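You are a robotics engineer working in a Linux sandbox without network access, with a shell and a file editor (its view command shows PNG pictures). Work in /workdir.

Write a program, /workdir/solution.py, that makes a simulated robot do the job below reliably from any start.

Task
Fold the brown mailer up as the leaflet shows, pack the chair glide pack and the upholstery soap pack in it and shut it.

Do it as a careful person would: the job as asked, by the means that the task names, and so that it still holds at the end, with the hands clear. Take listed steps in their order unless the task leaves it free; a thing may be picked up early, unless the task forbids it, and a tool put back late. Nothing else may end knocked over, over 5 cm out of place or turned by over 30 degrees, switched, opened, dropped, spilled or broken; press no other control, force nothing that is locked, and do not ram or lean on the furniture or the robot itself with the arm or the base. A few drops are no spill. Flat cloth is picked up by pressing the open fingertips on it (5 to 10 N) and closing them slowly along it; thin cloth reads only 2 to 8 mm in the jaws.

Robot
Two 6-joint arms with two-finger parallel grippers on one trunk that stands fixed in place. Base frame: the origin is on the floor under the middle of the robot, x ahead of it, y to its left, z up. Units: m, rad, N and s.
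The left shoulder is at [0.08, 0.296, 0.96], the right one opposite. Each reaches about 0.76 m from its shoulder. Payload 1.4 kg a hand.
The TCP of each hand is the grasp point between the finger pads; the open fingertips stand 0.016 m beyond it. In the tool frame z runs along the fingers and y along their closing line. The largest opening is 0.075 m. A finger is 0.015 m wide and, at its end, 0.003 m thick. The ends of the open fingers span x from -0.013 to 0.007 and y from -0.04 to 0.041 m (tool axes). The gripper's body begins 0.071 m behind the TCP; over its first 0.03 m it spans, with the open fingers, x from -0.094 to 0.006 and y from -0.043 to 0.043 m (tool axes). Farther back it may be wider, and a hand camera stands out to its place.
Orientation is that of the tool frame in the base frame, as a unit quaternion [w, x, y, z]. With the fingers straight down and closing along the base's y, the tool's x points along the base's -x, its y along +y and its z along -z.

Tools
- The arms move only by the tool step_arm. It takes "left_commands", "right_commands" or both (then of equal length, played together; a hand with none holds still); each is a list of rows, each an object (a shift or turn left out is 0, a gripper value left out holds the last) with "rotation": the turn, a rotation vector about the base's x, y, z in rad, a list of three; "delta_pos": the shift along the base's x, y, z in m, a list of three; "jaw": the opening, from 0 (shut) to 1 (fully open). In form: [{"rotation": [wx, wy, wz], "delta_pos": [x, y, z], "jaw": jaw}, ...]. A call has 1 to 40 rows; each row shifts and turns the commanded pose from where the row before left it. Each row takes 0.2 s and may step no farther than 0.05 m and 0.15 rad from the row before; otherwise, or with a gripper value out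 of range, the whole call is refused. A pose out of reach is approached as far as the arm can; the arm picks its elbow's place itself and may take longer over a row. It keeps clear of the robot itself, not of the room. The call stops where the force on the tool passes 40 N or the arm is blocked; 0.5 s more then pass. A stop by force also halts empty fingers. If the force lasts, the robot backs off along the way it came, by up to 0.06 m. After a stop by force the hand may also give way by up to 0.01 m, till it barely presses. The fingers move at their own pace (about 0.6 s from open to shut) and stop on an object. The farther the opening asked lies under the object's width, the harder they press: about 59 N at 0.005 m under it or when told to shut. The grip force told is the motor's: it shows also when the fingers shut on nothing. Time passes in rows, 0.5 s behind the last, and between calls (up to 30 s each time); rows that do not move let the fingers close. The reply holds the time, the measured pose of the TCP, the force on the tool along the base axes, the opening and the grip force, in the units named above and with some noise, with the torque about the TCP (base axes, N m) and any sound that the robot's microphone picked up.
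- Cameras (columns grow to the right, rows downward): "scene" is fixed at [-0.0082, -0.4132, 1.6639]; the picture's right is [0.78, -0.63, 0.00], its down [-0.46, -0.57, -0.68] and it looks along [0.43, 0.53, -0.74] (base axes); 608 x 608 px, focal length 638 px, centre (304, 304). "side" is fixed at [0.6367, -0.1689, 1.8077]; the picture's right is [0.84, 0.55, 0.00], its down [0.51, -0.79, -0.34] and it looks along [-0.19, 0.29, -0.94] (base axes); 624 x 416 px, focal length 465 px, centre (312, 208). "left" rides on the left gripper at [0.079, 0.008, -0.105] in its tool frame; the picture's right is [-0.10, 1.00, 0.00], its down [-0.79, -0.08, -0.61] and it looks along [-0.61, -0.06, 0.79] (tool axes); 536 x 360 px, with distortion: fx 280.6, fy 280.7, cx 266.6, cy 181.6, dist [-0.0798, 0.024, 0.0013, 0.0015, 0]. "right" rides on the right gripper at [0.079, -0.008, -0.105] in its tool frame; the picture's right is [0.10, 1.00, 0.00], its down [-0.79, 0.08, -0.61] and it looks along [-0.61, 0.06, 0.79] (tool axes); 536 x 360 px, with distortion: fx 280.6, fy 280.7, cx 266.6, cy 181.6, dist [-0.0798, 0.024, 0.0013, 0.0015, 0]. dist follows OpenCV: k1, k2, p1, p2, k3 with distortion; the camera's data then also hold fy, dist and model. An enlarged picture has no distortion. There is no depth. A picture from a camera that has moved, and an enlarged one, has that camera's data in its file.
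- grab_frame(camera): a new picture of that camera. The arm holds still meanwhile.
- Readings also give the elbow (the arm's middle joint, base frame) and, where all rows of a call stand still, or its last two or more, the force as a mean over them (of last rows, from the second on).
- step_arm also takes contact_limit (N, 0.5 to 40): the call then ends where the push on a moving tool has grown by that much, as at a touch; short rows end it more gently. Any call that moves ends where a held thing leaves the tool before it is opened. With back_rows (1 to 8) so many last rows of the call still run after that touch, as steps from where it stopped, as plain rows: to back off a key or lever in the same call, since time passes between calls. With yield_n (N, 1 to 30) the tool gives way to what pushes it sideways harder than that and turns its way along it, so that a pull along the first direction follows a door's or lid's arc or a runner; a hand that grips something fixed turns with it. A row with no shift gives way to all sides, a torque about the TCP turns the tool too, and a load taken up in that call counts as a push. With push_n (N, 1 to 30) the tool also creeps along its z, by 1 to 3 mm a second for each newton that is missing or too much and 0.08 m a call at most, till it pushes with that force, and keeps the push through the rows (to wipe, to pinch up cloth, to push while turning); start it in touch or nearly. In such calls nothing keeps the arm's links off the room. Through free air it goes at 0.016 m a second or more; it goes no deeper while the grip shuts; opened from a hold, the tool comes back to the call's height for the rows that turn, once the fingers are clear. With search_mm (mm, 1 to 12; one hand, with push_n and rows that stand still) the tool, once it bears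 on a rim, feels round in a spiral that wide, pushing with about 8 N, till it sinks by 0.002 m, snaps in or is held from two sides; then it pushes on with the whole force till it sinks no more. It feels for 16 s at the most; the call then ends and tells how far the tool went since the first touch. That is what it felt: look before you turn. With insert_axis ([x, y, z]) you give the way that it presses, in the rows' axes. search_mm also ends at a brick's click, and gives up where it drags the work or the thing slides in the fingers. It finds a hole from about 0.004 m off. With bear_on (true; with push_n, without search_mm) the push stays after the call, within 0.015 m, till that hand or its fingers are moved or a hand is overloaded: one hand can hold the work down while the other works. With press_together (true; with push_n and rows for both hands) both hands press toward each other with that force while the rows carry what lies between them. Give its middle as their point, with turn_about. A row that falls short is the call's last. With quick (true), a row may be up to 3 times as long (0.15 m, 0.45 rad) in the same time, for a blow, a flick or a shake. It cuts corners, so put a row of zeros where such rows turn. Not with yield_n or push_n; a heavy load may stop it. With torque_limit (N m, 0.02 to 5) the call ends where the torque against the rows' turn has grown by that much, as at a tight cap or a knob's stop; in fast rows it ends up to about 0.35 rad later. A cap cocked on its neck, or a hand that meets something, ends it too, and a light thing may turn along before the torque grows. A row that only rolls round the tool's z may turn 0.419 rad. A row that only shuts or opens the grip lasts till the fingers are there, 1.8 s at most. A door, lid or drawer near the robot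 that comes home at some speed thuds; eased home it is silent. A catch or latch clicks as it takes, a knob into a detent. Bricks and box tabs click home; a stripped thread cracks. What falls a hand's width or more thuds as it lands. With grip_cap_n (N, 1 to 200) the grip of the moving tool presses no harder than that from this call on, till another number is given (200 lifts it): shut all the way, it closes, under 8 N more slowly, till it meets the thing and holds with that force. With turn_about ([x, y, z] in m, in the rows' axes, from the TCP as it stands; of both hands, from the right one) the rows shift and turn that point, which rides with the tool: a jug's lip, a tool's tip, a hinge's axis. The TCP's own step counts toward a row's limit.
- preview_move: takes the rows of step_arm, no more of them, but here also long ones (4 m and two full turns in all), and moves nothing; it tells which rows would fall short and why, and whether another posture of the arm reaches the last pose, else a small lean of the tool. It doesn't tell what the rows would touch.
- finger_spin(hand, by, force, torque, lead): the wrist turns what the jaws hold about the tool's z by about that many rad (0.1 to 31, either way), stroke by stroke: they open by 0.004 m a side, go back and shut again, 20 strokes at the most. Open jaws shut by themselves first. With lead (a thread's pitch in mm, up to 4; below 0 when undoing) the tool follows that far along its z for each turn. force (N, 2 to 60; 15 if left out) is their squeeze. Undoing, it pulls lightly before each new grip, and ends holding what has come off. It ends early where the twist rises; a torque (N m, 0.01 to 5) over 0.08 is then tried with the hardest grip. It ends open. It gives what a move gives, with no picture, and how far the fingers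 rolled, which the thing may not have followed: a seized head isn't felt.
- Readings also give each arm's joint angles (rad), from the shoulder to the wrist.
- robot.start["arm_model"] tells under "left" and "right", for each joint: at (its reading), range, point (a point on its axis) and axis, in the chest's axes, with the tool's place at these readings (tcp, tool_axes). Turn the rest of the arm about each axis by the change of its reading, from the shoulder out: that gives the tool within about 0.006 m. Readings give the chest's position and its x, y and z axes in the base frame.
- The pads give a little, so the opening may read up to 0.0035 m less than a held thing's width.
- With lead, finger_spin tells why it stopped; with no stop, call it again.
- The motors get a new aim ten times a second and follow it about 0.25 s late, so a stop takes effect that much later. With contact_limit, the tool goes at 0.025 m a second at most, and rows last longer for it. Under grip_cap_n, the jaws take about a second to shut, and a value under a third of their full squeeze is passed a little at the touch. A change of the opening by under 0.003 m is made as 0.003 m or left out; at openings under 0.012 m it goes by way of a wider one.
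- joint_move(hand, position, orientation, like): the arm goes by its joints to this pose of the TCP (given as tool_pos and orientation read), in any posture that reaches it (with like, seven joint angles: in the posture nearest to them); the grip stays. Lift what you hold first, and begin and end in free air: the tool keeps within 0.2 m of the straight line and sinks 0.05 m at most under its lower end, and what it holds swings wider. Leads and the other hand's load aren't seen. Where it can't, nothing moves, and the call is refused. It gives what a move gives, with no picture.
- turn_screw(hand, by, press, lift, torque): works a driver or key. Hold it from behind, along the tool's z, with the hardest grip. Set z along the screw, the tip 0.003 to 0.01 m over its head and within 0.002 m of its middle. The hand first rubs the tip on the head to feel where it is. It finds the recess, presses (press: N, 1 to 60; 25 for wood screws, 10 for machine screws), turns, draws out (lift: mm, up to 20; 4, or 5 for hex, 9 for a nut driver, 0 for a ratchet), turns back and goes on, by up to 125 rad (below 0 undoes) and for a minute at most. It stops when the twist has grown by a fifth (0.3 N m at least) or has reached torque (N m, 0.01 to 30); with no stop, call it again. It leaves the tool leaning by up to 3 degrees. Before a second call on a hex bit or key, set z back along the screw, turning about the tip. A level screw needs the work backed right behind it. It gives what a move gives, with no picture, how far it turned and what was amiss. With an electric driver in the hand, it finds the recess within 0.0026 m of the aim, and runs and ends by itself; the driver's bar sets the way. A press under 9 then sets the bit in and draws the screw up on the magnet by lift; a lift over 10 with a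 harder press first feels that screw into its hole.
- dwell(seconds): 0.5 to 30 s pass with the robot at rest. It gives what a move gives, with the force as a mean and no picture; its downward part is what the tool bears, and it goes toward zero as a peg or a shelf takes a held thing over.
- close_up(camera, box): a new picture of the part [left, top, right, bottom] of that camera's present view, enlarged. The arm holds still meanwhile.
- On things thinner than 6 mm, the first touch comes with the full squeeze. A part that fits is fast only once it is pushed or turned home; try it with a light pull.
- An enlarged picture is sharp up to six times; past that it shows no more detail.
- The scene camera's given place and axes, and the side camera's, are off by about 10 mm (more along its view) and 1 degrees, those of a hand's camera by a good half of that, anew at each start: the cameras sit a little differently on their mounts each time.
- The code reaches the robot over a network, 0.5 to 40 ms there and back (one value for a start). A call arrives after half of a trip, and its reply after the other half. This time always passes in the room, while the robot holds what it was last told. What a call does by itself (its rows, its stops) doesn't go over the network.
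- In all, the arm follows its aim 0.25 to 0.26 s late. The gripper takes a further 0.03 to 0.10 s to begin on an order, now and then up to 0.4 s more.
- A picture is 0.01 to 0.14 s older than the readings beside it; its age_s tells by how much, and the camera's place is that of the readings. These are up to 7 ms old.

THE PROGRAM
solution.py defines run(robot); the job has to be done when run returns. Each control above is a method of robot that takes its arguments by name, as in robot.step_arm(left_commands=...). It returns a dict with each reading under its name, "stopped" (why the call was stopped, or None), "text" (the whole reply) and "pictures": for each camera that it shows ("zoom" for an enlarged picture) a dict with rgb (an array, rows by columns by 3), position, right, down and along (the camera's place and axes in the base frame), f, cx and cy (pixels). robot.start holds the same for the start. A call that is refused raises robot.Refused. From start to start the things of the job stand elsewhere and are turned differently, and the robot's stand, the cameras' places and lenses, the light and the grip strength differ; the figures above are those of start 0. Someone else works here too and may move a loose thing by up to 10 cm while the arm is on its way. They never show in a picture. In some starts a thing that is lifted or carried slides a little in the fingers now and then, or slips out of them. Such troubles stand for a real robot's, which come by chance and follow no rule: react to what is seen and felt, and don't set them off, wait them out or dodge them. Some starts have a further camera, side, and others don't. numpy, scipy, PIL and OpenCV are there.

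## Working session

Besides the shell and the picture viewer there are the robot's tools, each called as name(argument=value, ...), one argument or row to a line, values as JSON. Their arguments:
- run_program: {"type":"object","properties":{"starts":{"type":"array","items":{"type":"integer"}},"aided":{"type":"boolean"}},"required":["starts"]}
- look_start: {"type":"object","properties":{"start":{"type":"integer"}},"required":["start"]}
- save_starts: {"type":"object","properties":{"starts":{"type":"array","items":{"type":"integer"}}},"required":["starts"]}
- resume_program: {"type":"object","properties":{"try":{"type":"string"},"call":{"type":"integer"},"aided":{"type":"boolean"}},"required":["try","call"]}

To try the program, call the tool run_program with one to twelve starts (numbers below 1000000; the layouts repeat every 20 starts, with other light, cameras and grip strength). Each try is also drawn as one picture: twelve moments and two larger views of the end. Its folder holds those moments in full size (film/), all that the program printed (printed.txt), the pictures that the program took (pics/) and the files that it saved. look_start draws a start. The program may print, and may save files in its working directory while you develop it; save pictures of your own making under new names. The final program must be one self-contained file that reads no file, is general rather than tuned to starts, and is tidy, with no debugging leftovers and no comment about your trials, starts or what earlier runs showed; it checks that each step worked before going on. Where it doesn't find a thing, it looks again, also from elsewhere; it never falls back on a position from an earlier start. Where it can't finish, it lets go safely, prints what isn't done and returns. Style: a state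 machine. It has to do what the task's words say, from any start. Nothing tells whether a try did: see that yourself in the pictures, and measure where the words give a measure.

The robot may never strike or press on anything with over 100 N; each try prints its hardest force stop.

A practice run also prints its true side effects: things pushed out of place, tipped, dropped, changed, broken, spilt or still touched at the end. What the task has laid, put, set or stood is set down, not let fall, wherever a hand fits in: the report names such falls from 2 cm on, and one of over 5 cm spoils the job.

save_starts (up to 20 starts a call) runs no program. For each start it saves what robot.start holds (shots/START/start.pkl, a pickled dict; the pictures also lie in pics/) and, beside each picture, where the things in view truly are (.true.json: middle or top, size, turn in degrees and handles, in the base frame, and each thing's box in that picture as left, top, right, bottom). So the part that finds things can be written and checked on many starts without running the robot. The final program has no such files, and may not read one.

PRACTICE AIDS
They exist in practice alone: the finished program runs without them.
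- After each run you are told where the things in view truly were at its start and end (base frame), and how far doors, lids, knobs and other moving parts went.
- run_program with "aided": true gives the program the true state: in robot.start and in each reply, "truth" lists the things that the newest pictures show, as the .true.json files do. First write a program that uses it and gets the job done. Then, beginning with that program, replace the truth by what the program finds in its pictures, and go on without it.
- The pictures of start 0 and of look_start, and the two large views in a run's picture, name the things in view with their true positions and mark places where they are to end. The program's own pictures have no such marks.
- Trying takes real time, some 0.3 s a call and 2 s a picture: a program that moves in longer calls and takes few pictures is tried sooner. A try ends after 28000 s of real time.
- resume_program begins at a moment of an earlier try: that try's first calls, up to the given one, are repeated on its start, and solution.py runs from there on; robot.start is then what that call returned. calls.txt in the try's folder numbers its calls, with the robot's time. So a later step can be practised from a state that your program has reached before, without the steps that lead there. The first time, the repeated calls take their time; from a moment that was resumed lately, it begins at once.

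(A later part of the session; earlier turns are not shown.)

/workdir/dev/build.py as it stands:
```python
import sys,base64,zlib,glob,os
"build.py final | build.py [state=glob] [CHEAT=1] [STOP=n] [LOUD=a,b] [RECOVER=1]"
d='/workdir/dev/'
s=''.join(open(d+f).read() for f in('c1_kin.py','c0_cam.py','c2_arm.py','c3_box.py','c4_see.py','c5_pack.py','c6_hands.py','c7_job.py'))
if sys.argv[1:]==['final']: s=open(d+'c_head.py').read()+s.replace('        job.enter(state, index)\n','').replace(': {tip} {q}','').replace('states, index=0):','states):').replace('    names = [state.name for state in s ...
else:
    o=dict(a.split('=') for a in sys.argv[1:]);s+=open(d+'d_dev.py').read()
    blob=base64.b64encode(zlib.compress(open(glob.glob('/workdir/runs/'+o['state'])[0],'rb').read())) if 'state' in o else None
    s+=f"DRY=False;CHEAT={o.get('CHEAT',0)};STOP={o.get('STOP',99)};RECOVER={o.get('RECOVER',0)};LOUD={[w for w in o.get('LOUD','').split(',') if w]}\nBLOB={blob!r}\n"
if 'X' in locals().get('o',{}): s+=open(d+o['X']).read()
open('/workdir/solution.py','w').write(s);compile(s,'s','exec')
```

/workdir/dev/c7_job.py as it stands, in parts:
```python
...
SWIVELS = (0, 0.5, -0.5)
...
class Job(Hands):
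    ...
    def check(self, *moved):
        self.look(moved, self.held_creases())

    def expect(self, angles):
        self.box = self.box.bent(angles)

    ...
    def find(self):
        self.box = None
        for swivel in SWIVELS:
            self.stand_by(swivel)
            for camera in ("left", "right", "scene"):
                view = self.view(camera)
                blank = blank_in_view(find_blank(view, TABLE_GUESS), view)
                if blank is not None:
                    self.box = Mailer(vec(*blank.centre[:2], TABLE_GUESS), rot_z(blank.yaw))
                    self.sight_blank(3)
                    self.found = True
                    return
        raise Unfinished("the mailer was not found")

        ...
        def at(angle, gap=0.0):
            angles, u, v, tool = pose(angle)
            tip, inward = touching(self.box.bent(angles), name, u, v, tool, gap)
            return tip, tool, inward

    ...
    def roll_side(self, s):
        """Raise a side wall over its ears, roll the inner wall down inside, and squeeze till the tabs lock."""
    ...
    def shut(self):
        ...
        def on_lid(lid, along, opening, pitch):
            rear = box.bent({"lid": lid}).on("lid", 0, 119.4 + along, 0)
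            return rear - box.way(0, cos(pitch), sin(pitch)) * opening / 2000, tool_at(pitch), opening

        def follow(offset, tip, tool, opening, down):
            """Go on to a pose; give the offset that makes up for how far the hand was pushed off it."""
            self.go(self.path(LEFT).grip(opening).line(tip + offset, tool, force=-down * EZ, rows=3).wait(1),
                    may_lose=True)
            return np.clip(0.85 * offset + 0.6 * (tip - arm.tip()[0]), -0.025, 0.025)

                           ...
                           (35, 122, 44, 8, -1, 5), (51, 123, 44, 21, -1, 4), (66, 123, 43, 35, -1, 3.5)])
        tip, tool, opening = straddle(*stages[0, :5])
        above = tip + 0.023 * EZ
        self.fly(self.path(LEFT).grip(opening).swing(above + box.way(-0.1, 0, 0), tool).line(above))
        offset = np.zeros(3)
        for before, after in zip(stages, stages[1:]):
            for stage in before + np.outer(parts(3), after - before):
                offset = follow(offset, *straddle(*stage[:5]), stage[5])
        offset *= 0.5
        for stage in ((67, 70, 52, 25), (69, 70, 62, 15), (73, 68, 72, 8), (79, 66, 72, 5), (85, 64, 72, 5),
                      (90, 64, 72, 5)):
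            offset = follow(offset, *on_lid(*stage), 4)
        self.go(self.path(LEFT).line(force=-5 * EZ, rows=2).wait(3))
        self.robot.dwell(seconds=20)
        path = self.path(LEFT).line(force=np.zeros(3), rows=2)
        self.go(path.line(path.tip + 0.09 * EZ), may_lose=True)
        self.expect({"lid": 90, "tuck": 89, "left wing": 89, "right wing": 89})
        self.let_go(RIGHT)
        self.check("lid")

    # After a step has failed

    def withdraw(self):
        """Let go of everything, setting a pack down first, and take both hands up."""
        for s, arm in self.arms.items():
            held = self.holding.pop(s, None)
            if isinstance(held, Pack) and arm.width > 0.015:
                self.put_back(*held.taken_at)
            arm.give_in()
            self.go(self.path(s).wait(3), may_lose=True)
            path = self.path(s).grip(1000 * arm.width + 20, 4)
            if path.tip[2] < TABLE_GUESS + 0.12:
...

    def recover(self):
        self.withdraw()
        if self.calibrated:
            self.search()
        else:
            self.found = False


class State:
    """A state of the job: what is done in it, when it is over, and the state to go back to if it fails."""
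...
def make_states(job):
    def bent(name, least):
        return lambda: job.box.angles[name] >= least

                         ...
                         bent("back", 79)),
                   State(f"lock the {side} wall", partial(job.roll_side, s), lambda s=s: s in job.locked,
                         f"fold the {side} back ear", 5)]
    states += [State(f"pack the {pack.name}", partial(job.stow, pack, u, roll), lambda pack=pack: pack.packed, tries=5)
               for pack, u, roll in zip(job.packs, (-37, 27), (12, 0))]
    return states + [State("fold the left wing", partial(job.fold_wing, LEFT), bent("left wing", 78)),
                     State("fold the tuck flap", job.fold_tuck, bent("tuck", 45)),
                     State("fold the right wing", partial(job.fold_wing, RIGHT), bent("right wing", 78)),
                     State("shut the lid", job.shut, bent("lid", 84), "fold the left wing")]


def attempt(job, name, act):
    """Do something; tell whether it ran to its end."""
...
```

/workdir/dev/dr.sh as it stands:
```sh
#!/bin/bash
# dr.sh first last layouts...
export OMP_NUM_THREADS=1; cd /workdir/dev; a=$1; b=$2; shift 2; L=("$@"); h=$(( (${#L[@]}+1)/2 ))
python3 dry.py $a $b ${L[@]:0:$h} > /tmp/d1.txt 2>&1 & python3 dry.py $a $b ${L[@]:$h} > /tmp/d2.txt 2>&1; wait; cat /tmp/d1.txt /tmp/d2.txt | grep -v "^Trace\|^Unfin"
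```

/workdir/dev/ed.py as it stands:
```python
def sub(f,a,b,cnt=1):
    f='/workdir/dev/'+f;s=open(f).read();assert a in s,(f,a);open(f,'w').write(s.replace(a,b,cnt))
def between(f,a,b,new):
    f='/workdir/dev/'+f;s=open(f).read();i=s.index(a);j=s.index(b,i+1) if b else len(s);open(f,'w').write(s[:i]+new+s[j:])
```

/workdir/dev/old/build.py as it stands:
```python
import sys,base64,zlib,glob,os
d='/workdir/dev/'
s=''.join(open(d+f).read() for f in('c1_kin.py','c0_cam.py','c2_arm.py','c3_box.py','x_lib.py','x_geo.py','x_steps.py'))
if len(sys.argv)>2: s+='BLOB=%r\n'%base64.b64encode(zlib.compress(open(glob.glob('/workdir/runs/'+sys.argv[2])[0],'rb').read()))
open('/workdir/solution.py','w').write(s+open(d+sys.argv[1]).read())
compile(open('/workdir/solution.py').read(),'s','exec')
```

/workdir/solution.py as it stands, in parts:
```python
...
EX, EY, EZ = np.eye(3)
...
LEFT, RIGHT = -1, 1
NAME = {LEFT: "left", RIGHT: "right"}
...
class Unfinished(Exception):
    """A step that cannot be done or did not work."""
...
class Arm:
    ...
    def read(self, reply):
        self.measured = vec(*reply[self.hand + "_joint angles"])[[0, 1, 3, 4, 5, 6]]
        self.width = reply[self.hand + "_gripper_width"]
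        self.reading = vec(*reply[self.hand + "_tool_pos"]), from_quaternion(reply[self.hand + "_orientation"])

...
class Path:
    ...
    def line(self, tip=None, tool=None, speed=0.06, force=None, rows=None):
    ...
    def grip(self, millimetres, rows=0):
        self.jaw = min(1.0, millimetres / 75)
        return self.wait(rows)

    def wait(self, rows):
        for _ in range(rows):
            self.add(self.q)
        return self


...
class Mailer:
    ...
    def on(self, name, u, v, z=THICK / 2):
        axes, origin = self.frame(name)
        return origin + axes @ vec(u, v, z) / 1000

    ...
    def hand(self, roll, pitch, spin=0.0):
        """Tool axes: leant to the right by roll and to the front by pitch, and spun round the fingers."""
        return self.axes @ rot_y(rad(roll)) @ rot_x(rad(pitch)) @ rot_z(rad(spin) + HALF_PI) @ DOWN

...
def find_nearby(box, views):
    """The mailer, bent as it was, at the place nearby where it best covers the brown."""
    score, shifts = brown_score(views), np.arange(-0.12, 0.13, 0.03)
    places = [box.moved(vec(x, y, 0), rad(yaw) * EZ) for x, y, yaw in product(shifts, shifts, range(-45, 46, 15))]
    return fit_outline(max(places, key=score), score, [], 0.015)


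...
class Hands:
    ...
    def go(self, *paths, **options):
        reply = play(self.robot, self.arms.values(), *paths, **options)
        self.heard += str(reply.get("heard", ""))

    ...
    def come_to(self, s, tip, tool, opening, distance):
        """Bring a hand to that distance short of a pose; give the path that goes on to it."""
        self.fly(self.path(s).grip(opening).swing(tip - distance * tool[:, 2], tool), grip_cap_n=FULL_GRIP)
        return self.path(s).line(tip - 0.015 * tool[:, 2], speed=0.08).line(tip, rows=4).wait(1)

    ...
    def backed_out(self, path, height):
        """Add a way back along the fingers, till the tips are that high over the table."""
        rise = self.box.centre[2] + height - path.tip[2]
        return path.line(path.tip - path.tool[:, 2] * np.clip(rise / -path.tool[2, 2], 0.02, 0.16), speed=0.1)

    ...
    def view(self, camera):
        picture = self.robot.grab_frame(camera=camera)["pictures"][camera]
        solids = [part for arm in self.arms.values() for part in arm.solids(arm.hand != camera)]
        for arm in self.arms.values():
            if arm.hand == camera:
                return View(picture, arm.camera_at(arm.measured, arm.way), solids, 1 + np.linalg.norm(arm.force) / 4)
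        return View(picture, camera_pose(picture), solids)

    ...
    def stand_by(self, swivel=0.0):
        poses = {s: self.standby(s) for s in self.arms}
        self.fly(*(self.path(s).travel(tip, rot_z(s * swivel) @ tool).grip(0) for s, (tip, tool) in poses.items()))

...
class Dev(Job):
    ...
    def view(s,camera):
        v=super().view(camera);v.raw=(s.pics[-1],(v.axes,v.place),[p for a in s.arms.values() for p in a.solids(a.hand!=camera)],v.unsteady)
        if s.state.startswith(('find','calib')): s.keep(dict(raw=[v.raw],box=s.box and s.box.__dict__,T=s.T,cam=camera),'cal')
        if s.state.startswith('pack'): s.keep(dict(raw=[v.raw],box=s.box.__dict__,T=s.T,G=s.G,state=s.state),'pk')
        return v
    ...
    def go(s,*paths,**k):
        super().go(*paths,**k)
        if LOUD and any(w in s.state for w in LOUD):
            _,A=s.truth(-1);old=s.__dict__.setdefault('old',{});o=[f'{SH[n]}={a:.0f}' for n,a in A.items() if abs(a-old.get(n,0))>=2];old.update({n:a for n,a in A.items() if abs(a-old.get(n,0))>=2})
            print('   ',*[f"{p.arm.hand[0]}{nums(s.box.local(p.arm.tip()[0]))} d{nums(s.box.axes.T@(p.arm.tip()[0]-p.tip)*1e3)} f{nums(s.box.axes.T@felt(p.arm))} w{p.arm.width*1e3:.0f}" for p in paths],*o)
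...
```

resume_program(
  try="095_start34",
  call=343,
  aided=true,
)

```text
start 34: the program ran to its end; ended at 1175 s after 75 calls; force stops 0; side effects: none; picture: runs/102_start34/film.png
truly, at the start (base frame, m): brown mailer middle [0.314, 0.233, 0.741], turned -125.0 degrees; chair glide pack middle [0.588, -0.175, 0.749], turned 80.0 degrees; brown mailer inside top [0.318, 0.231, 0.743], turned -125.0 degrees; upholstery soap pack middle [0.453, -0.119, 0.749], turned 110.0 degrees; brown mailer front wall middle [0.242, 0.283, 0.741], turned to 0.0 degrees (shut 90.0, open 0.0); brown mailer back wall middle [0.387, 0.182, 0.741], turned to -0.0 degrees (shut 90.0, open 0.0); brown mailer left outer wall middle [0.386, 0.335, 0.741], turned to -0.0 degrees (shut 90.0, open 0.0); brown mailer left front ear middle [0.309, 0.377, 0.741], turned to -0.0 degrees (shut 90.0, open 0.0); brown mailer right outer wall middle [0.243, 0.13, 0.741], turned to -0.0 degrees (shut 90.0, open 0.0); brown mailer right front ear middle [0.177, 0.188, 0.741], turned to -0.0 degrees (shut 90.0, open 0.0); brown mailer left back ear middle [0.451, 0.277, 0.741], turned to 0.0 degrees (shut 90.0, open 0.0); brown mailer left wall top middle [0.406, 0.364, 0.741], turned to 0.0 degrees (shut 90.0, open 0.0); brown mailer right back ear middle [0.319, 0.089, 0.741], turned to 0.0 degrees (shut 90.0, open 0.0); brown mailer right wall top middle [0.223, 0.102, 0.741], turned to 0.0 degrees (shut 90.0, open 0.0); brown mailer left inner wall middle [0.426, 0.392, 0.741], turned to 0.0 degrees (shut 90.0, open 0.0); brown mailer lid middle [0.457, 0.133, 0.741], turned to -0.0 degrees (shut 90.0, open 0.0)
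truly, at the end (base frame, m): brown mailer right wall top middle [0.427, 0.079, 0.804], turned to 94.1 degrees (shut 90.0, open 0.0); brown mailer left wall top middle [0.421, 0.26, 0.805], turned to 85.9 degrees (shut 90.0, open 0.0); brown mailer right outer wall middle [0.427, 0.076, 0.773], turned to 89.6 degrees (shut 90.0, open 0.0); brown mailer left outer wall middle [0.421, 0.263, 0.773], turned to 89.6 degrees (shut 90.0, open 0.0); brown mailer right lid wing middle [0.427, 0.088, 0.779], turned to 90.4 degrees (shut 90.0, open 0.0); brown mailer right inner wall middle [0.426, 0.083, 0.773], turned to 86.2 degrees (shut 90.0, open 0.0); brown mailer left lid wing middle [0.422, 0.252, 0.779], turned to 89.1 degrees (shut 90.0, open 0.0); brown mailer left inner wall middle [0.421, 0.256, 0.774], turned to 93.4 degrees (shut 90.0, open 0.0); teal lint roller middle [0.4, 0.555, 0.832], turned -90.0 degrees; white tray middle [0.285, -0.135, 0.752], turned -90.0 degrees; brown mailer lid middle [0.424, 0.169, 0.802], turned to 91.2 degrees (shut 90.0, open 0.0); brown mailer tuck flap middle [0.37, 0.168, 0.772], turned to 88.4 degrees (shut 90.0, open 0.0); brown mailer front wall middle [0.367, 0.168, 0.773], turned to 89.2 degrees (shut 90.0, open 0.0); click-on cap middle [0.49, 0.535, 0.746], turned -90.0 degrees; brown mailer back wall middle [0.48, 0.171, 0.773], turned to 91.2 degrees (shut 90.0, open 0.0); clear cover middle [0.485, 0.625, 0.8], turned -90.0 degrees
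truly, parts that move: brown mailer front wall turns from 90 (shut) to 0 (open) degrees: 0 at the start, 0 to 90.2 on the way, 89.2 at the end; brown mailer back wall turns from 90 (shut) to 0 (open) degrees: -0 at the start, -0 to 91.2 on the way, 91.2 at the end; brown mailer left outer wall turns from 90 (shut) to 0 (open) degrees: -0 at the start, -0 to 89.6 on the way, 89.6 at the end; brown mailer left front ear turns from 90 (shut) to 0 (open) degrees: -0 at the start, -0 to 89.5 on the way, 89.5 at the end; brown mailer right outer wall turns from 90 (shut) to 0 (open) degrees: -0 at the start, -0 to 90.4 on the way, 89.6 at the end; brown mailer right front ear turns from 90 (shut) to 0 (open) degrees: -0 at the start, -0 to -0 on the way, -0 at the end; brown mailer left back ear turns from 90 (shut) to 0 (open) degrees: 0 at the start, 0 to 89.5 on the way, 89.5 at the end; brown mailer left wall top turns from 90 (shut) to 0 (open) degrees: 0 at the start, 0 to 85.9 on the way, 85.9 at the end
  look69 536/646 moved(0,2)y-0.7  | err(-1,-0)y0.6 
7 l(-3,44,191) d(-3,-5,-0) f(0,1,-2) w49 L=2 T=76 (1,0) z1 0 a38 b23
8 l(-3,40,181) d(-5,-6,-2) f(0,1,-2) w52 L=4 T=87 (1,0) z1 0 a37 b18
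9 l(-3,34,173) d(-7,-8,-3) f(1,1,-3) w52 L=7 T=95 (1,0) z1 0 a37 b15
10 l(-3,34,171) d(-8,-8,-3) f(1,1,-4) w52 L=7 T=96 (1,0) z1 0 a37 b15
11 l(-3,33,166) d(-9,-7,-4) f(1,1,-3) w52 L=8 T=103 (1,0) z1 0 a36 b18
12 l(-3,31,163) d(-10,-7,-3) f(1,1,-3) w49 L=9 T=105 (1,0) z1 0 a37 b17
13 l(-1,25,159) d(-9,-8,-5) f(1,1,-3) w46 L=10 T=109 (1,0) z1 0 a39 b17
14 l(-1,23,157) d(-8,-8,-4) f(1,1,-3) w42 L=10 T=111 (1,0) z1 0 a40 b16
15 l(-0,21,154) d(-7,-7,-5) f(1,1,-3) w39 L=10 T=115 (1,0) z1 0 a42 b19
16 l(-0,18,149) d(-6,-4,-4) f(1,0,-3) w39 L=13 T=118 (1,0) z1 0 a43 b23
17 l(-0,15,142) d(-5,-1,-3) f(0,-0,-4) w39 L=16 T=123 (1,0) z1 0 a44 b28
18 l(0,13,134) d(-4,3,-4) f(0,-1,-4) w40 L=18 T=128 (1,0) z1 0 a48 b36
19 l(-0,10,131) d(-4,7,-1) f(0,-1,-4) w41 L=21 T=128 (1,0) z1 0 a48 b36
20 l(0,5,126) d(-3,9,0) f(0,-1,-4) w42 L=25 T=129 (1,0) z1 0 a49 b38
21 l(0,1,122) d(-2,10,3) f(0,-1,-5) w42 L=29 T=129 (1,0) z1 0 a50 b40
22 l(0,-10,112) d(-2,5,1) f(0,-1,-4) w42 L=41 T=127 (1,0) z1 0 a44 b40
23 l(-0,-16,103) d(-2,-0,-1) f(0,0,-4) w43 L=49 T=124 (1,0) z1 0 a42 b41
24 l(-0,-20,97) d(-2,-5,-3) f(0,1,-4) w43 L=56 T=123 (1,0) z1 0 a39 b41
25 l(-1,-24,87) d(-3,-10,-7) f(0,1,-4) w43 L=64 T=122 (1,0) z1 0 a35 b41
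26 l(-2,-26,80) d(-4,-14,-11) f(0,2,-4) w43 L=69 T=121 (1,0) z1 0 a34 b41
27 l(-2,-27,73) d(-5,-16,-14) f(0,2,-3) w43 L=75 T=120 (1,0) z1 0 a32 b42
28 l(-2,-27,83) d(-4,-3,-5) f(-0,-2,-1) w52 L=65 T=112 (1,0) z1 0 a41 b44
29 l(-0,-30,86) d(-3,5,-2) f(0,-2,-2) w63 L=63 T=105 (1,0) z1 0 a42 b46
30 l(0,-34,84) d(-2,10,1) f(0,-2,-2) w72 L=67 T=104 (1,0) z1 0 a40 b48
31 l(-0,-39,77) d(-2,11,1) f(1,-2,-2) w72 L=76 T=101 (1,0) z1 0 a31 b48
32 l(-0,-39,70) d(-2,12,2) f(0,-2,-2) w72 L=83 T=96 (1,0) z1 0 a26 b49
33 l(0,-39,65) d(-1,13,3) f(0,-2,-3) w72 L=88 T=91 (1,0) z1 0 a23 b49
34 l(1,-40,62) d(-1,12,0) f(0,-2,-2) w72 L=91 T=88 (1,0) z1 0 a23 b49
35 l(2,-48,151) d(0,4,-1) f(-0,-1,1) w72 L=91 T=88 (1,0) z1 0 a90 b100
36 l(1,-51,152) d(-1,1,-1) f(0,-0,0) w72 L=91 T=88 (1,0) z1 0 a92 b99
37 l(1,-51,152) d(-1,1,-1) f(0,-0,0) w72 L=91 T=88 (1,0) z1 0 a92 b99
38 l(-195,-19,136) d(-0,1,1) f(-0,0,-1) w0 (1,0) z1 0 
  look70 571/628 moved(1,-0)y0.2 L=86 | err(-0,-0)y-0.2 L:91 rt:94 ri:86
```

```bash
cd /workdir/runs/102_start34; cut -c1-220 printed.txt | sed -n 1,8p
```

```text
  look69 536/646 moved(0,2)y-0.7  | err(-1,-0)y0.6 
7 l(-3,44,191) d(-3,-5,-0) f(0,1,-2) w49 L=2 T=76 (1,0) z1 0 a38 b23
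8 l(-3,40,181) d(-5,-6,-2) f(0,1,-2) w52 L=4 T=87 (1,0) z1 0 a37 b18
9 l(-3,34,173) d(-7,-8,-3) f(1,1,-3) w52 L=7 T=95 (1,0) z1 0 a37 b15
10 l(-3,34,171) d(-8,-8,-3) f(1,1,-4) w52 L=7 T=96 (1,0) z1 0 a37 b15
11 l(-3,33,166) d(-9,-7,-4) f(1,1,-3) w52 L=8 T=103 (1,0) z1 0 a36 b18
12 l(-3,31,163) d(-10,-7,-3) f(1,1,-3) w49 L=9 T=105 (1,0) z1 0 a37 b17
13 l(-1,25,159) d(-9,-8,-5) f(1,1,-3) w46 L=10 T=109 (1,0) z1 0 a39 b17
```

```bash
cd /workdir/runs; ls 095_start23 | grep -v "look\|cal\|pk\|state"; awk '/def roll_side/,/# Packing/' 095_start23/solution.py; for r in 095_start23 095_start34 088_start28; do grep -A6 "lock the" $r/printed.txt | cut -c1-150 | grep -v "pack\|fold the"; done
```

```text
film
film.png
pics
printed.txt
solution.py
    def roll_side(self, s):
        """Raise a side wall over its ears, roll the inner wall down inside, and squeeze till the tabs lock."""
        self.hold_front(-s)
        box, holder = self.box, self.arms[-s]

        def pad(u, z, roll, opening):
            return outer_pad(box, s, u, z, roll, 28, opening)

        under = self.come_to(s, *pad(161, 4, 45, 75), 75, 0.09).line(*pad(151, 4, 45, 75), rows=3)
        held, force = holder.tip(planned=True), holder.force
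        tipping = self.path(-s).line(force=0.3 * force, rows=2)
        self.go(tipping.swivel(box.at(-s * 93, 0, 0), box.way(0, -s * rad(4), 0), 3).wait(2))
        self.go(under)
        path = self.path(s).wait(2)
        for angle in sweep(15, 90, 13):
            out, reach = np.interp(angle, (15, 45), (13, 2.5)), np.interp(angle, (15, 45, 90), (57, 50, 48))
            path.line(*pad(93.3 + reach * cos(angle) + out * sin(angle), 1.5 + reach * sin(angle) - out * cos(angle),
                           45, 75), force=2 * box.way(-s * sin(angle), 0, cos(angle)))
        self.go(path.wait(2), self.path(-s).line(*held, force=force, rows=4), may_lose=True)
        path = self.path(s)
        for roll, opening in ((37, 70), (29, 64), (21, 58), (14, 54), (9, 50)):
            path.grip(opening).line(*pad(95.5, 50, roll, opening))
        path.wait(3)
        for z, opening, roll, down in ((50, 50, 7, 3), (42, 49, 6, 5), (34, 48, 5, 6), (26, 46, 4, 7),
                                       (17, 44, 3, 8), (8, 42, 2, 8)):
            path.grip(opening).line(*pad(95.5, z - opening * sin(roll), roll, opening),
                                    force=box.way(-s * 1.5, 0, -down), rows=2)
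        self.go(path.wait(3), may_lose=True)
        self.heard = ""
        self.go(self.path(s).line(force=-2 * EZ, rows=2).grip(27).line(*pad(95.5, 15, 1, 27), rows=3).wait(1),
                may_lose=True)
        self.go(self.path(s).grip(0).line(*pad(95.5, 15, 1, 10), force=np.zeros(3), rows=2).wait(6), may_lose=True)
        doubled = 0.006 < self.arms[s].width < 0.012
        # The pad's friction draws the inner wall down, so that its tabs sink into the slots.
        self.go(self.path(s).wait(3).line(*pad(95.5, 4, 1, 10), force=-14 * EZ, rows=6).wait(3),
                grip_cap_n=5, may_lose=True)
        self.go(self.path(s).line(force=-5 * EZ, rows=3).wait(12).line(force=np.zeros(3), rows=3),
                grip_cap_n=1, may_lose=True)
        self.go(self.path(s).grip(26, 5), may_lose=True)
        self.go(self.backed_out(self.path(s), 0.12), grip_cap_n=FULL_GRIP, may_lose=True)
        if doubled and "click" not in self.heard:
            top, tool = box.at(s * 88, 0, 67), box.hand(s * 20, 20)
            path = self.come_to(s, top + 0.012 * EZ, tool, 0, 0.03).line(top, rows=4).line(force=-14 * EZ, rows=3)
            self.go(path.wait(5).line(force=np.zeros(3), rows=2).line(top + 0.05 * EZ))
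        side = NAME[s]
        self.expect({side + " outer": 89.6, side + " top": 84, side + " inner": 95.5, side + " front ear": 90,
                     side + " back ear": 90, "front": 90, "back": 89.5})
        if doubled and "click" in self.heard:
            self.locked.add(s)
            self.check()
        else:
            self.check(side + " outer", side + " inner", side + " top", "back")

    # Packing
[11] lock the left wall call 175 t569
  stop stopped in row 6 (left hand): the held thing left the tool; the commanded pose is now the 
  heard click, click
  look39 257/328 moved(-0,3)y-0.6  | err(0,-1)y-0.1 
  look40 488/590 moved(-14,10)y0.4  | err(-0,2)y0.3 
  pinch 2.1 (-2,1,-1)
--
[16] lock the right wall call 227 t744
  heard click, click
  look45 255/288 moved(-3,3)y1.2  | err(-2,0)y0.4 
  look48 507/603 moved(-1,1)y0.6  | err(-0,1)y0.5 
[11] lock the left wall call 183 t579
  stop stopped in row 6 (left hand): the held thing left the tool; the commanded pose is now the 
  heard click, click
  look40 268/320 moved(2,2)y0.3 L=-2 | err(2,-0)y0.4 rt:63 ri:3
  look41 520/572 moved(-27,19)y1.5 rt=64 ri=-1 | err(0,2)y-0.1 
  pinch 2.2 (-0,1,-1)
--
[16] lock the right wall call 243 t787
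  stop stopped in row 6 (right hand): the held thing left the tool; the commanded pose is now the
  heard click, click
  look47 237/279 moved(2,5)y0.1 L=1 | err(-0,0)y0.4 
  look50 503/596 moved(-2,5)y-1.3  | err(-1,1)y0.1 
[11] lock the left wall call 209 t705
  look42 270/309 moved(3,2)y-1.3 B=82 lo=90 lt=64 li=127 | err(0,1)y-0.2 B:82 lt:70 li:109
[11] lock the left wall call 224 t750
  heard click, click
  look43 251/316 moved(2,2)y-1.0 L=-2 | err(0,1)y-0.1 
  look44 579/679 moved(-0,1)y-0.0  | err(0,1)y-0.2 
  pinch 2.2 (0,-0,1)
  look45 267/343 moved(5,-1)y-1.9 rt=63 ri=-9 | err(-1,-0)y-0.2 rt:56 ri:1
--
[16] lock the right wall call 275 t920
  stop stopped in row 6 (right hand): the held thing left the tool; the commanded pose is now the
  heard click, click
  look49 241/283 moved(-3,2)y0.6  | err(-2,0)y0.6 
  look52 532/599 moved(2,14)y0.7  | err(-1,3)y0.5 
```

```bash
cd /workdir/dev; python3 - <<'E'
from ed import *
s=open('/workdir/runs/095_start23/solution.py').read()
old=s[s.index('    def roll_side(self, s):'):s.index('    # Packing\n')]
old=old.replace(".line(force=np.zeros(3), rows=2).line(top + 0.05 * EZ))",".line(force=np.zeros(3), rows=2).grip(14, 3).line(top + 0.05 * EZ))")
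between('c7_job.py','    def roll_side(self, s):','    # Packing\n',old)
between('c7_job.py','        offset *= 0.5\n','        self.go(self.path(LEFT).line(force=-5 * EZ','''        for stage in ((71, 69, 45, 24), (72, 69, 54, 14), (74, 68, 66, 7), (79, 66, 72, 5), (85, 64, 72, 5),
                      (90, 64, 72, 5)):
            offset = follow(offset, *on_lid(*stage), 4.5)
''')
sub('c7_job.py','''        self.check("lid")

''','''        self.check("lid")

    def press_lid(self):
        """Press the lid the rest of the way down, near its front edge."""
        top, tool = self.box.on("lid", 0, 212, 0), self.box.hand(-20, 15)
        path = self.come_to(LEFT, top + 0.008 * EZ, tool, 0, 0.06).line(self.box.at(0, -36, 64), force=-6 * EZ, rows=8)
        self.go(path.wait(2))
        self.robot.dwell(seconds=20)
        self.go(self.backed_out(self.path(LEFT).line(force=np.zeros(3), rows=2), 0.14))
        self.expect({"lid": 90})
        self.check("lid")

''')
sub('c7_job.py','''State("shut the lid", job.shut, bent("lid", 84), "fold the left wing")]''','''State("shut the lid", job.shut, bent("lid", 70), "fold the left wing"),
                     State("press the lid home", job.press_lid, bent("lid", 85))]''')
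between('c7_job.py','        for swivel in SWIVELS:\n            self.stand_by(swivel)\n            self.box = find_nearby','    def recover(self):','''        last = self.box
        for swivel in SWIVELS:
            self.stand_by(swivel)
            self.box = find_nearby(last, [self.view(NAME[s]) for s in self.arms])
            if attempt(self, "look again", partial(self.check, *loose)):
                return
            self.box = last
        raise Unfinished("the mailer was lost from sight")

''')
E
python3 build.py; timeout 560 ./dr.sh 3 26 3 10 2>&1 | cut -c1-400; python3 build.py RECOVER=1
```

```text
3 [0.382 0.098] 631 s  
      
10 [0.486 0.294] 632 s [10] r:plate=7 l:plate=10 
      
```

run_program(
  starts=[41,42,44,46,47,48,70,51,53,57,58,60],
  aided=true,
)

```text
start 41: the program ran to its end; ended at 1116 s after 371 calls; force stops 0; side effects: none; picture: runs/103_start41/film.png
truly, at the start (base frame, m): brown mailer middle [0.411, 0.241, 0.741], turned -68.0 degrees; chair glide pack middle [0.586, -0.085, 0.749], turned 142.0 degrees; brown mailer inside top [0.415, 0.243, 0.743], turned -68.0 degrees; upholstery soap pack middle [0.65, -0.193, 0.749], turned -49.0 degrees; brown mailer front wall middle [0.33, 0.208, 0.741], turned to 0.0 degrees (shut 90.0, open 0.0); brown mailer right front ear middle [0.375, 0.102, 0.741], turned to -0.0 degrees (shut 90.0, open 0.0); brown mailer right outer wall middle [0.459, 0.125, 0.741], turned to -0.0 degrees (shut 90.0, open 0.0); brown mailer left front ear middle [0.288, 0.315, 0.741], turned to -0.0 degrees (shut 90.0, open 0.0); brown mailer right wall top middle [0.472, 0.093, 0.741], turned to 0.0 degrees (shut 90.0, open 0.0); brown mailer back wall middle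 [0.493, 0.275, 0.741], turned to -0.0 degrees (shut 90.0, open 0.0); brown mailer left outer wall middle [0.364, 0.357, 0.741], turned to -0.0 degrees (shut 90.0, open 0.0); brown mailer right inner wall middle [0.485, 0.061, 0.741], turned to 0.0 degrees (shut 90.0, open 0.0); brown mailer right back ear middle [0.535, 0.168, 0.741], turned to 0.0 degrees (shut 90.0, open 0.0); brown mailer left wall top middle [0.351, 0.389, 0.741], turned to 0.0 degrees (shut 90.0, open 0.0); brown mailer left back ear middle [0.448, 0.38, 0.741], turned to 0.0 degrees (shut 90.0, open 0.0); brown mailer left inner wall middle [0.338, 0.421, 0.741], turned to 0.0 degrees (shut 90.0, open 0.0)
truly, at the end (base frame, m): brown mailer middle [0.43, 0.165, 0.741], turned -90.0 degrees; chair glide pack middle [0.433, 0.208, 0.752], turned 178.0 degrees; upholstery soap pack middle [0.433, 0.143, 0.752], turned 1.0 degrees; brown mailer right wall top middle [0.429, 0.075, 0.805], turned to 86.7 degrees (shut 90.0, open 0.0); brown mailer left wall top middle [0.43, 0.256, 0.805], turned to 84.8 degrees (shut 90.0, open 0.0); brown mailer right outer wall middle [0.429, 0.072, 0.773], turned to 89.6 degrees (shut 90.0, open 0.0); brown mailer left outer wall middle [0.43, 0.259, 0.773], turned to 89.6 degrees (shut 90.0, open 0.0); brown mailer right lid wing middle [0.429, 0.084, 0.782], turned to 92.8 degrees (shut 90.0, open 0.0); brown mailer left lid wing middle [0.429, 0.248, 0.782], turned to 89.0 degrees (shut 90.0, open 0.0); brown mailer left front ear middle [0.398, 0.256, 0.772], turned to 89.5 degrees (shut 90.0, open 0.0); brown mailer right inner wall middle [0.429, 0.079, 0.774], turned to 92.7 degrees (shut 90.0, open 0.0); brown mailer left inner wall middle [0.43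, 0.252, 0.774], turned to 94.5 degrees (shut 90.0, open 0.0); brown mailer right back ear middle [0.46, 0.075, 0.771], turned to 90.0 degrees (shut 90.0, open 0.0); brown mailer left back ear middle [0.461, 0.255, 0.771], turned to 89.5 degrees (shut 90.0, open 0.0); white tray middle [0.385, -0.135, 0.752], turned -90.0 degrees; brown mailer lid middle [0.43, 0.165, 0.806], turned to 87.6 degrees (shut 90.0, open 0.0)
truly, parts that move: brown mailer front wall turns from 90 (shut) to 0 (open) degrees: 0 at the start, 0 to 90.4 on the way, 89.2 at the end; brown mailer right front ear turns from 90 (shut) to 0 (open) degrees: -0 at the start, -0 to 162.2 on the way, 90 at the end; brown mailer right outer wall turns from 90 (shut) to 0 (open) degrees: -0 at the start, -0 to 90.2 on the way, 89.6 at the end; brown mailer left front ear turns from 90 (shut) to 0 (open) degrees: -0 at the start, -0 to 172 on the way, 89.5 at the end; brown mailer right wall top turns from 90 (shut) to 0 (open) degrees: 0 at the start, 0 to 156.9 on the way, 86.7 at the end; brown mailer back wall turns from 90 (shut) to 0 (open) degrees: -0 at the start, -0.7 to 139.4 on the way, 91.2 at the end; brown mailer left outer wall turns from 90 (shut) to 0 (open) degrees: -0 at the start, -0.1 to 89.9 on the way, 89.6 at the end; brown mailer right inner wall turns from 90 (shut) to 0 (open) degrees: 0 at the start, 0 to 109.3 on the way, 92.7 at the end
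 | err(1,-3)y-0.0 rt:51 ri:4 lt:52 li:5
  look37 343/372 moved(1,-1)y0.8 lfe=103 | err(1,-3)y-0.2 ri:3 lfe:103 lt:52 li:5
[11] fold the left flap call 161 t502
  look38 312/353 moved(2,1)y0.2 lo=-2 lt=74 li=34 | err(3,-2)y0.0 lt:94 li:6
[12] stand the back wall up for the left wall call 169 t536
  look39 292/354 moved(2,2)y-0.8 B=81 | err(3,-1)y0.2 B:81 rfe:1 lt:94 li:6
[13] lock the left wall call 176 t558
  stop stopped in row 6 (left hand): the held thing left the tool; the commanded pose is now the measured one
  heard click, click
  look40 261/343 moved(2,-0)y-0.1  | err(2,-0)y0.1 rfe:1
[14] fold the right back ear call 193 t603
  look41 600/705 moved(-2,2)y0.2  | err(-0,1)y0.3 
  pinch 2.1 (-1,1,-0)
  look42 321/368 moved(1,4)y-0.5 rt=53 ri=-0 | err(0,0)y0.6 
  look43 313/364 moved(0,0)y-0.1 rbe=100 rw=1 | err(0,1)y-0.5 rw:0
[15] fold the right front ear call 213 t666
  look44 321/362 moved(-1,-0)y0.0 rfe=102 | err(-1,0)y0.5 rfe:97 ri:3
[16] fold the right flap call 221 t699
  look45 286/322 moved(0,1)y-0.3 rt=75 ri=31 | err(-1,1)y0.2 rt:94 ri:4
[18] lock the right wall call 229 t733
  heard click, click
  look46 251/292 moved(-5,0)y1.1  | err(-3,0)y0.3 
[19] pack the chair glide pack call 244 t773
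  look49 535/618 moved(4,-1)y-0.0  | err(-1,2)y-0.2 
  pack [ 0.578 -0.086] -35 fit0.91 22 err(1,2,0) y3
  pack [ 0.579 -0.089] -36 fit0.92 22 err(4,-0,0) y2
  inside True fit0.98 (-40,-2,12) y87  true(-39,2,12) y89
  look55 540/618 moved(0,0)y-0.1  | err(-1,2)y-0.3 
[20] pack the upholstery soap pack call 269 t830
  pack [ 0.64  -0.201] 126 fit0.66 32 err(-5,4,0) y-4
  pack [ 0.646 -0.2  ] 130 fit0.81 32 err(-7,-1,0) y-1
  inside True fit0.94 (26,-4,12) y90  true(24,2,12) y90
  look61 541/620 moved(1,-0)y0.1  | err(-0,2)y-0.2 
[21] fold the left wing call 287 t871
  pinch 8.8 (-2,-1,0)
  look62 299/344 moved(10,-2)y-0.7  | err(3,-3)y-0.9 
  look63 324/385 moved(1,0)y-0.5 lw=87 | err(3,-3)y-0.5 lw:89
[22] fold the tuck flap call 301 t919
  look64 574/641 moved(-3,4)y0.8  | err(-1,1)y0.4 
  pinch 8.8 (1,2,1)
  look65 288/330 moved(0,-3)y-0.1  | err(-2,-2)y0.0 tilt1 
  pinch 2.1 (1,2,1)
  look66 290/323 moved(-4,-1)y0.3 T=58 | err(-2,-2)y0.4 tilt1 
[23] fold the right wing call 320 t985
  look67 307/339 moved(-0,-2)y-0.3 rw=94 | err(-2,-2)y0.1 tilt1 rw:93
[24] shut the lid call 328 t1020
  look68 581/653 moved(1,2)y-0.4  | err(-1,-0)y-0.3 
  look69 552/612 moved(0,-0)y-0.1 L=86 | err(-0,-0)y-0.4 
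RESULT []
end L:88 T:92 rw:93 lw:89
calls 371 t1116 real 1309

start 42: the program ran to its end; ended at 1126 s after 371 calls; force stops 0; side effects: none; picture: runs/103_start42/film.png
truly, at the start (base frame, m): brown mailer middle [0.246, 0.178, 0.741], turned -94.0 degrees; chair glide pack middle [0.518, -0.243, 0.749], turned -131.0 degrees; brown mailer inside top [0.25, 0.178, 0.743], turned -94.0 degrees; upholstery soap pack middle [0.508, -0.078, 0.749], turned 26.0 degrees; brown mailer back wall middle [0.334, 0.171, 0.741], turned to -0.0 degrees (shut 90.0, open 0.0); brown mailer lid middle [0.42, 0.165, 0.741], turned to -0.0 degrees (shut 90.0, open 0.0); brown mailer left back ear middle [0.341, 0.286, 0.741], turned to 0.0 degrees (shut 90.0, open 0.0); brown mailer left lid wing middle [0.429, 0.27, 0.741], turned to 0.0 degrees (shut 90.0, open 0.0); brown mailer right back ear middle [0.324, 0.057, 0.741], turned to 0.0 degrees (shut 90.0, open 0.0); brown mailer right lid wing middle [0.413, 0.06, 0.741], turned to 0.0 degrees (shut 90.0, open 0.0); brown mailer left outer wall middle [0.256, 0.303, 0.741], turned to -0.0 degrees (shut 90.0, open 0.0); brown mailer tuck flap middle [0.503, 0.158, 0.741], turned to -0.0 degrees (shut 90.0, open 0.0); brown mailer right outer wall middle [0.237, 0.053, 0.741], turned to -0.0 degrees (shut 90.0, open 0.0); brown mailer left wall top middle [0.258, 0.337, 0.741], turned to 0.0 degrees (shut 90.0, open 0.0); brown mailer front wall middle [0.159, 0.185, 0.741], turned to 0.0 degrees (shut 90.0, open 0.0); brown mailer right wall top middle [0.234, 0.018, 0.741], turned to 0.0 degrees (shut 90.0, open 0.0)
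truly, at the end (base frame, m): brown mailer middle [0.433, 0.123, 0.741], turned -87.0 degrees; chair glide pack middle [0.43, 0.164, 0.752], turned -177.0 degrees; brown mailer inside top [0.437, 0.123, 0.743], turned -87.0 degrees; upholstery soap pack middle [0.438, 0.096, 0.752], turned 6.0 degrees; brown mailer right wall top middle [0.437, 0.033, 0.804], turned to 94.1 degrees (shut 90.0, open 0.0); brown mailer left wall top middle [0.428, 0.213, 0.805], turned to 85.6 degrees (shut 90.0, open 0.0); brown mailer right outer wall middle [0.437, 0.03, 0.773], turned to 89.6 degrees (shut 90.0, open 0.0); brown mailer right front ear middle [0.405, 0.032, 0.772], turned to 90.0 degrees (shut 90.0, open 0.0); brown mailer left outer wall middle [0.428, 0.216, 0.773], turned to 89.6 degrees (shut 90.0, open 0.0); brown mailer right lid wing middle [0.437, 0.04, 0.78], turned to 88.2 degrees (shut 90.0, open 0.0); brown mailer left front ear middle [0.397, 0.211, 0.772], turned to 89.5 degrees (shut 90.0, open 0.0); brown mailer right inner wall middle [0.437, 0.036, 0.773], turned to 86.2 degrees (shut 90.0, open 0.0); brown mailer left lid wing middle [0.429, 0.205, 0.78], turned to 89.0 degrees (shut 90.0, open 0.0); brown mailer left inner wall middle [0.429, 0.209, 0.774], turned to 93.8 degrees (shut 90.0, open 0.0); brown mailer right back ear middle [0.468, 0.035, 0.771], turned to 90.0 degrees (shut 90.0, open 0.0); brown mailer left back ear middle [0.459, 0.214, 0.771], turned to 89.5 degrees (shut 90.0, open 0.0)
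truly, parts that move: brown mailer back wall turns from 90 (shut) to 0 (open) degrees: -0 at the start, -0.3 to 139.4 on the way, 91.2 at the end; brown mailer lid turns from 90 (shut) to 0 (open) degrees: -0 at the start, -11.3 to 90.6 on the way, 90.6 at the end; brown mailer left back ear turns from 90 (shut) to 0 (open) degrees: 0 at the start, -6.7 to 161 on the way, 89.5 at the end; brown mailer left lid wing turns from 90 (shut) to 0 (open) degrees: 0 at the start, 0 to 157.8 on the way, 89 at the end; brown mailer right back ear turns from 90 (shut) to 0 (open) degrees: 0 at the start, -6.7 to 160.3 on the way, 90 at the end; brown mailer right lid wing turns from 90 (shut) to 0 (open) degrees: 0 at the start, -0.2 to 147.5 on the way, 88.2 at the end; brown mailer left outer wall turns from 90 (shut) to 0 (open) degrees: -0 at the start, -0.2 to 90.5 on the way, 89.6 at the end; brown mailer tuck flap turns from 90 (shut) to 0 (open) degrees: -0 at the start, -0.1 to 135.4 on the way, 89.1 at the end
7
  look37 316/383 moved(1,-1)y0.2 lt=94 li=8 | err(-0,1)y0.0 rt:49 ri:2 lt:94
[12] stand the back wall up for the left wall call 162 t510
  look38 307/336 moved(3,0)y-0.7 B=81 lt=72 li=36 | err(1,-0)y0.4 B:81 ri:2 lt:93 li:8
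[13] lock the left wall call 169 t532
  stop stopped in row 6 (left hand): the held thing left the tool; the commanded pose is now the measured one
  heard click, click
  look39 262/307 moved(4,2)y-0.6 L=-2 | err(1,1)y0.8 ri:2
[14] fold the right back ear call 186 t573
  look40 555/633 moved(-1,1)y-0.1  | err(-0,2)y0.7 ri:2
  pinch 2.2 (-0,1,2)
  look41 292/358 moved(1,3)y-0.0  | err(-1,-2)y0.5 
  look42 296/338 moved(-1,-1)y-0.1 rbe=101 rw=0 rt=42 ri=4 | err(-1,-1)y0.4 rw:-0
[15] fold the right front ear call 206 t638
  look43 267/310 moved(0,-1)y-0.2 rfe=100 | err(-1,-1)y0.3 rfe:97
[16] fold the right flap call 214 t671
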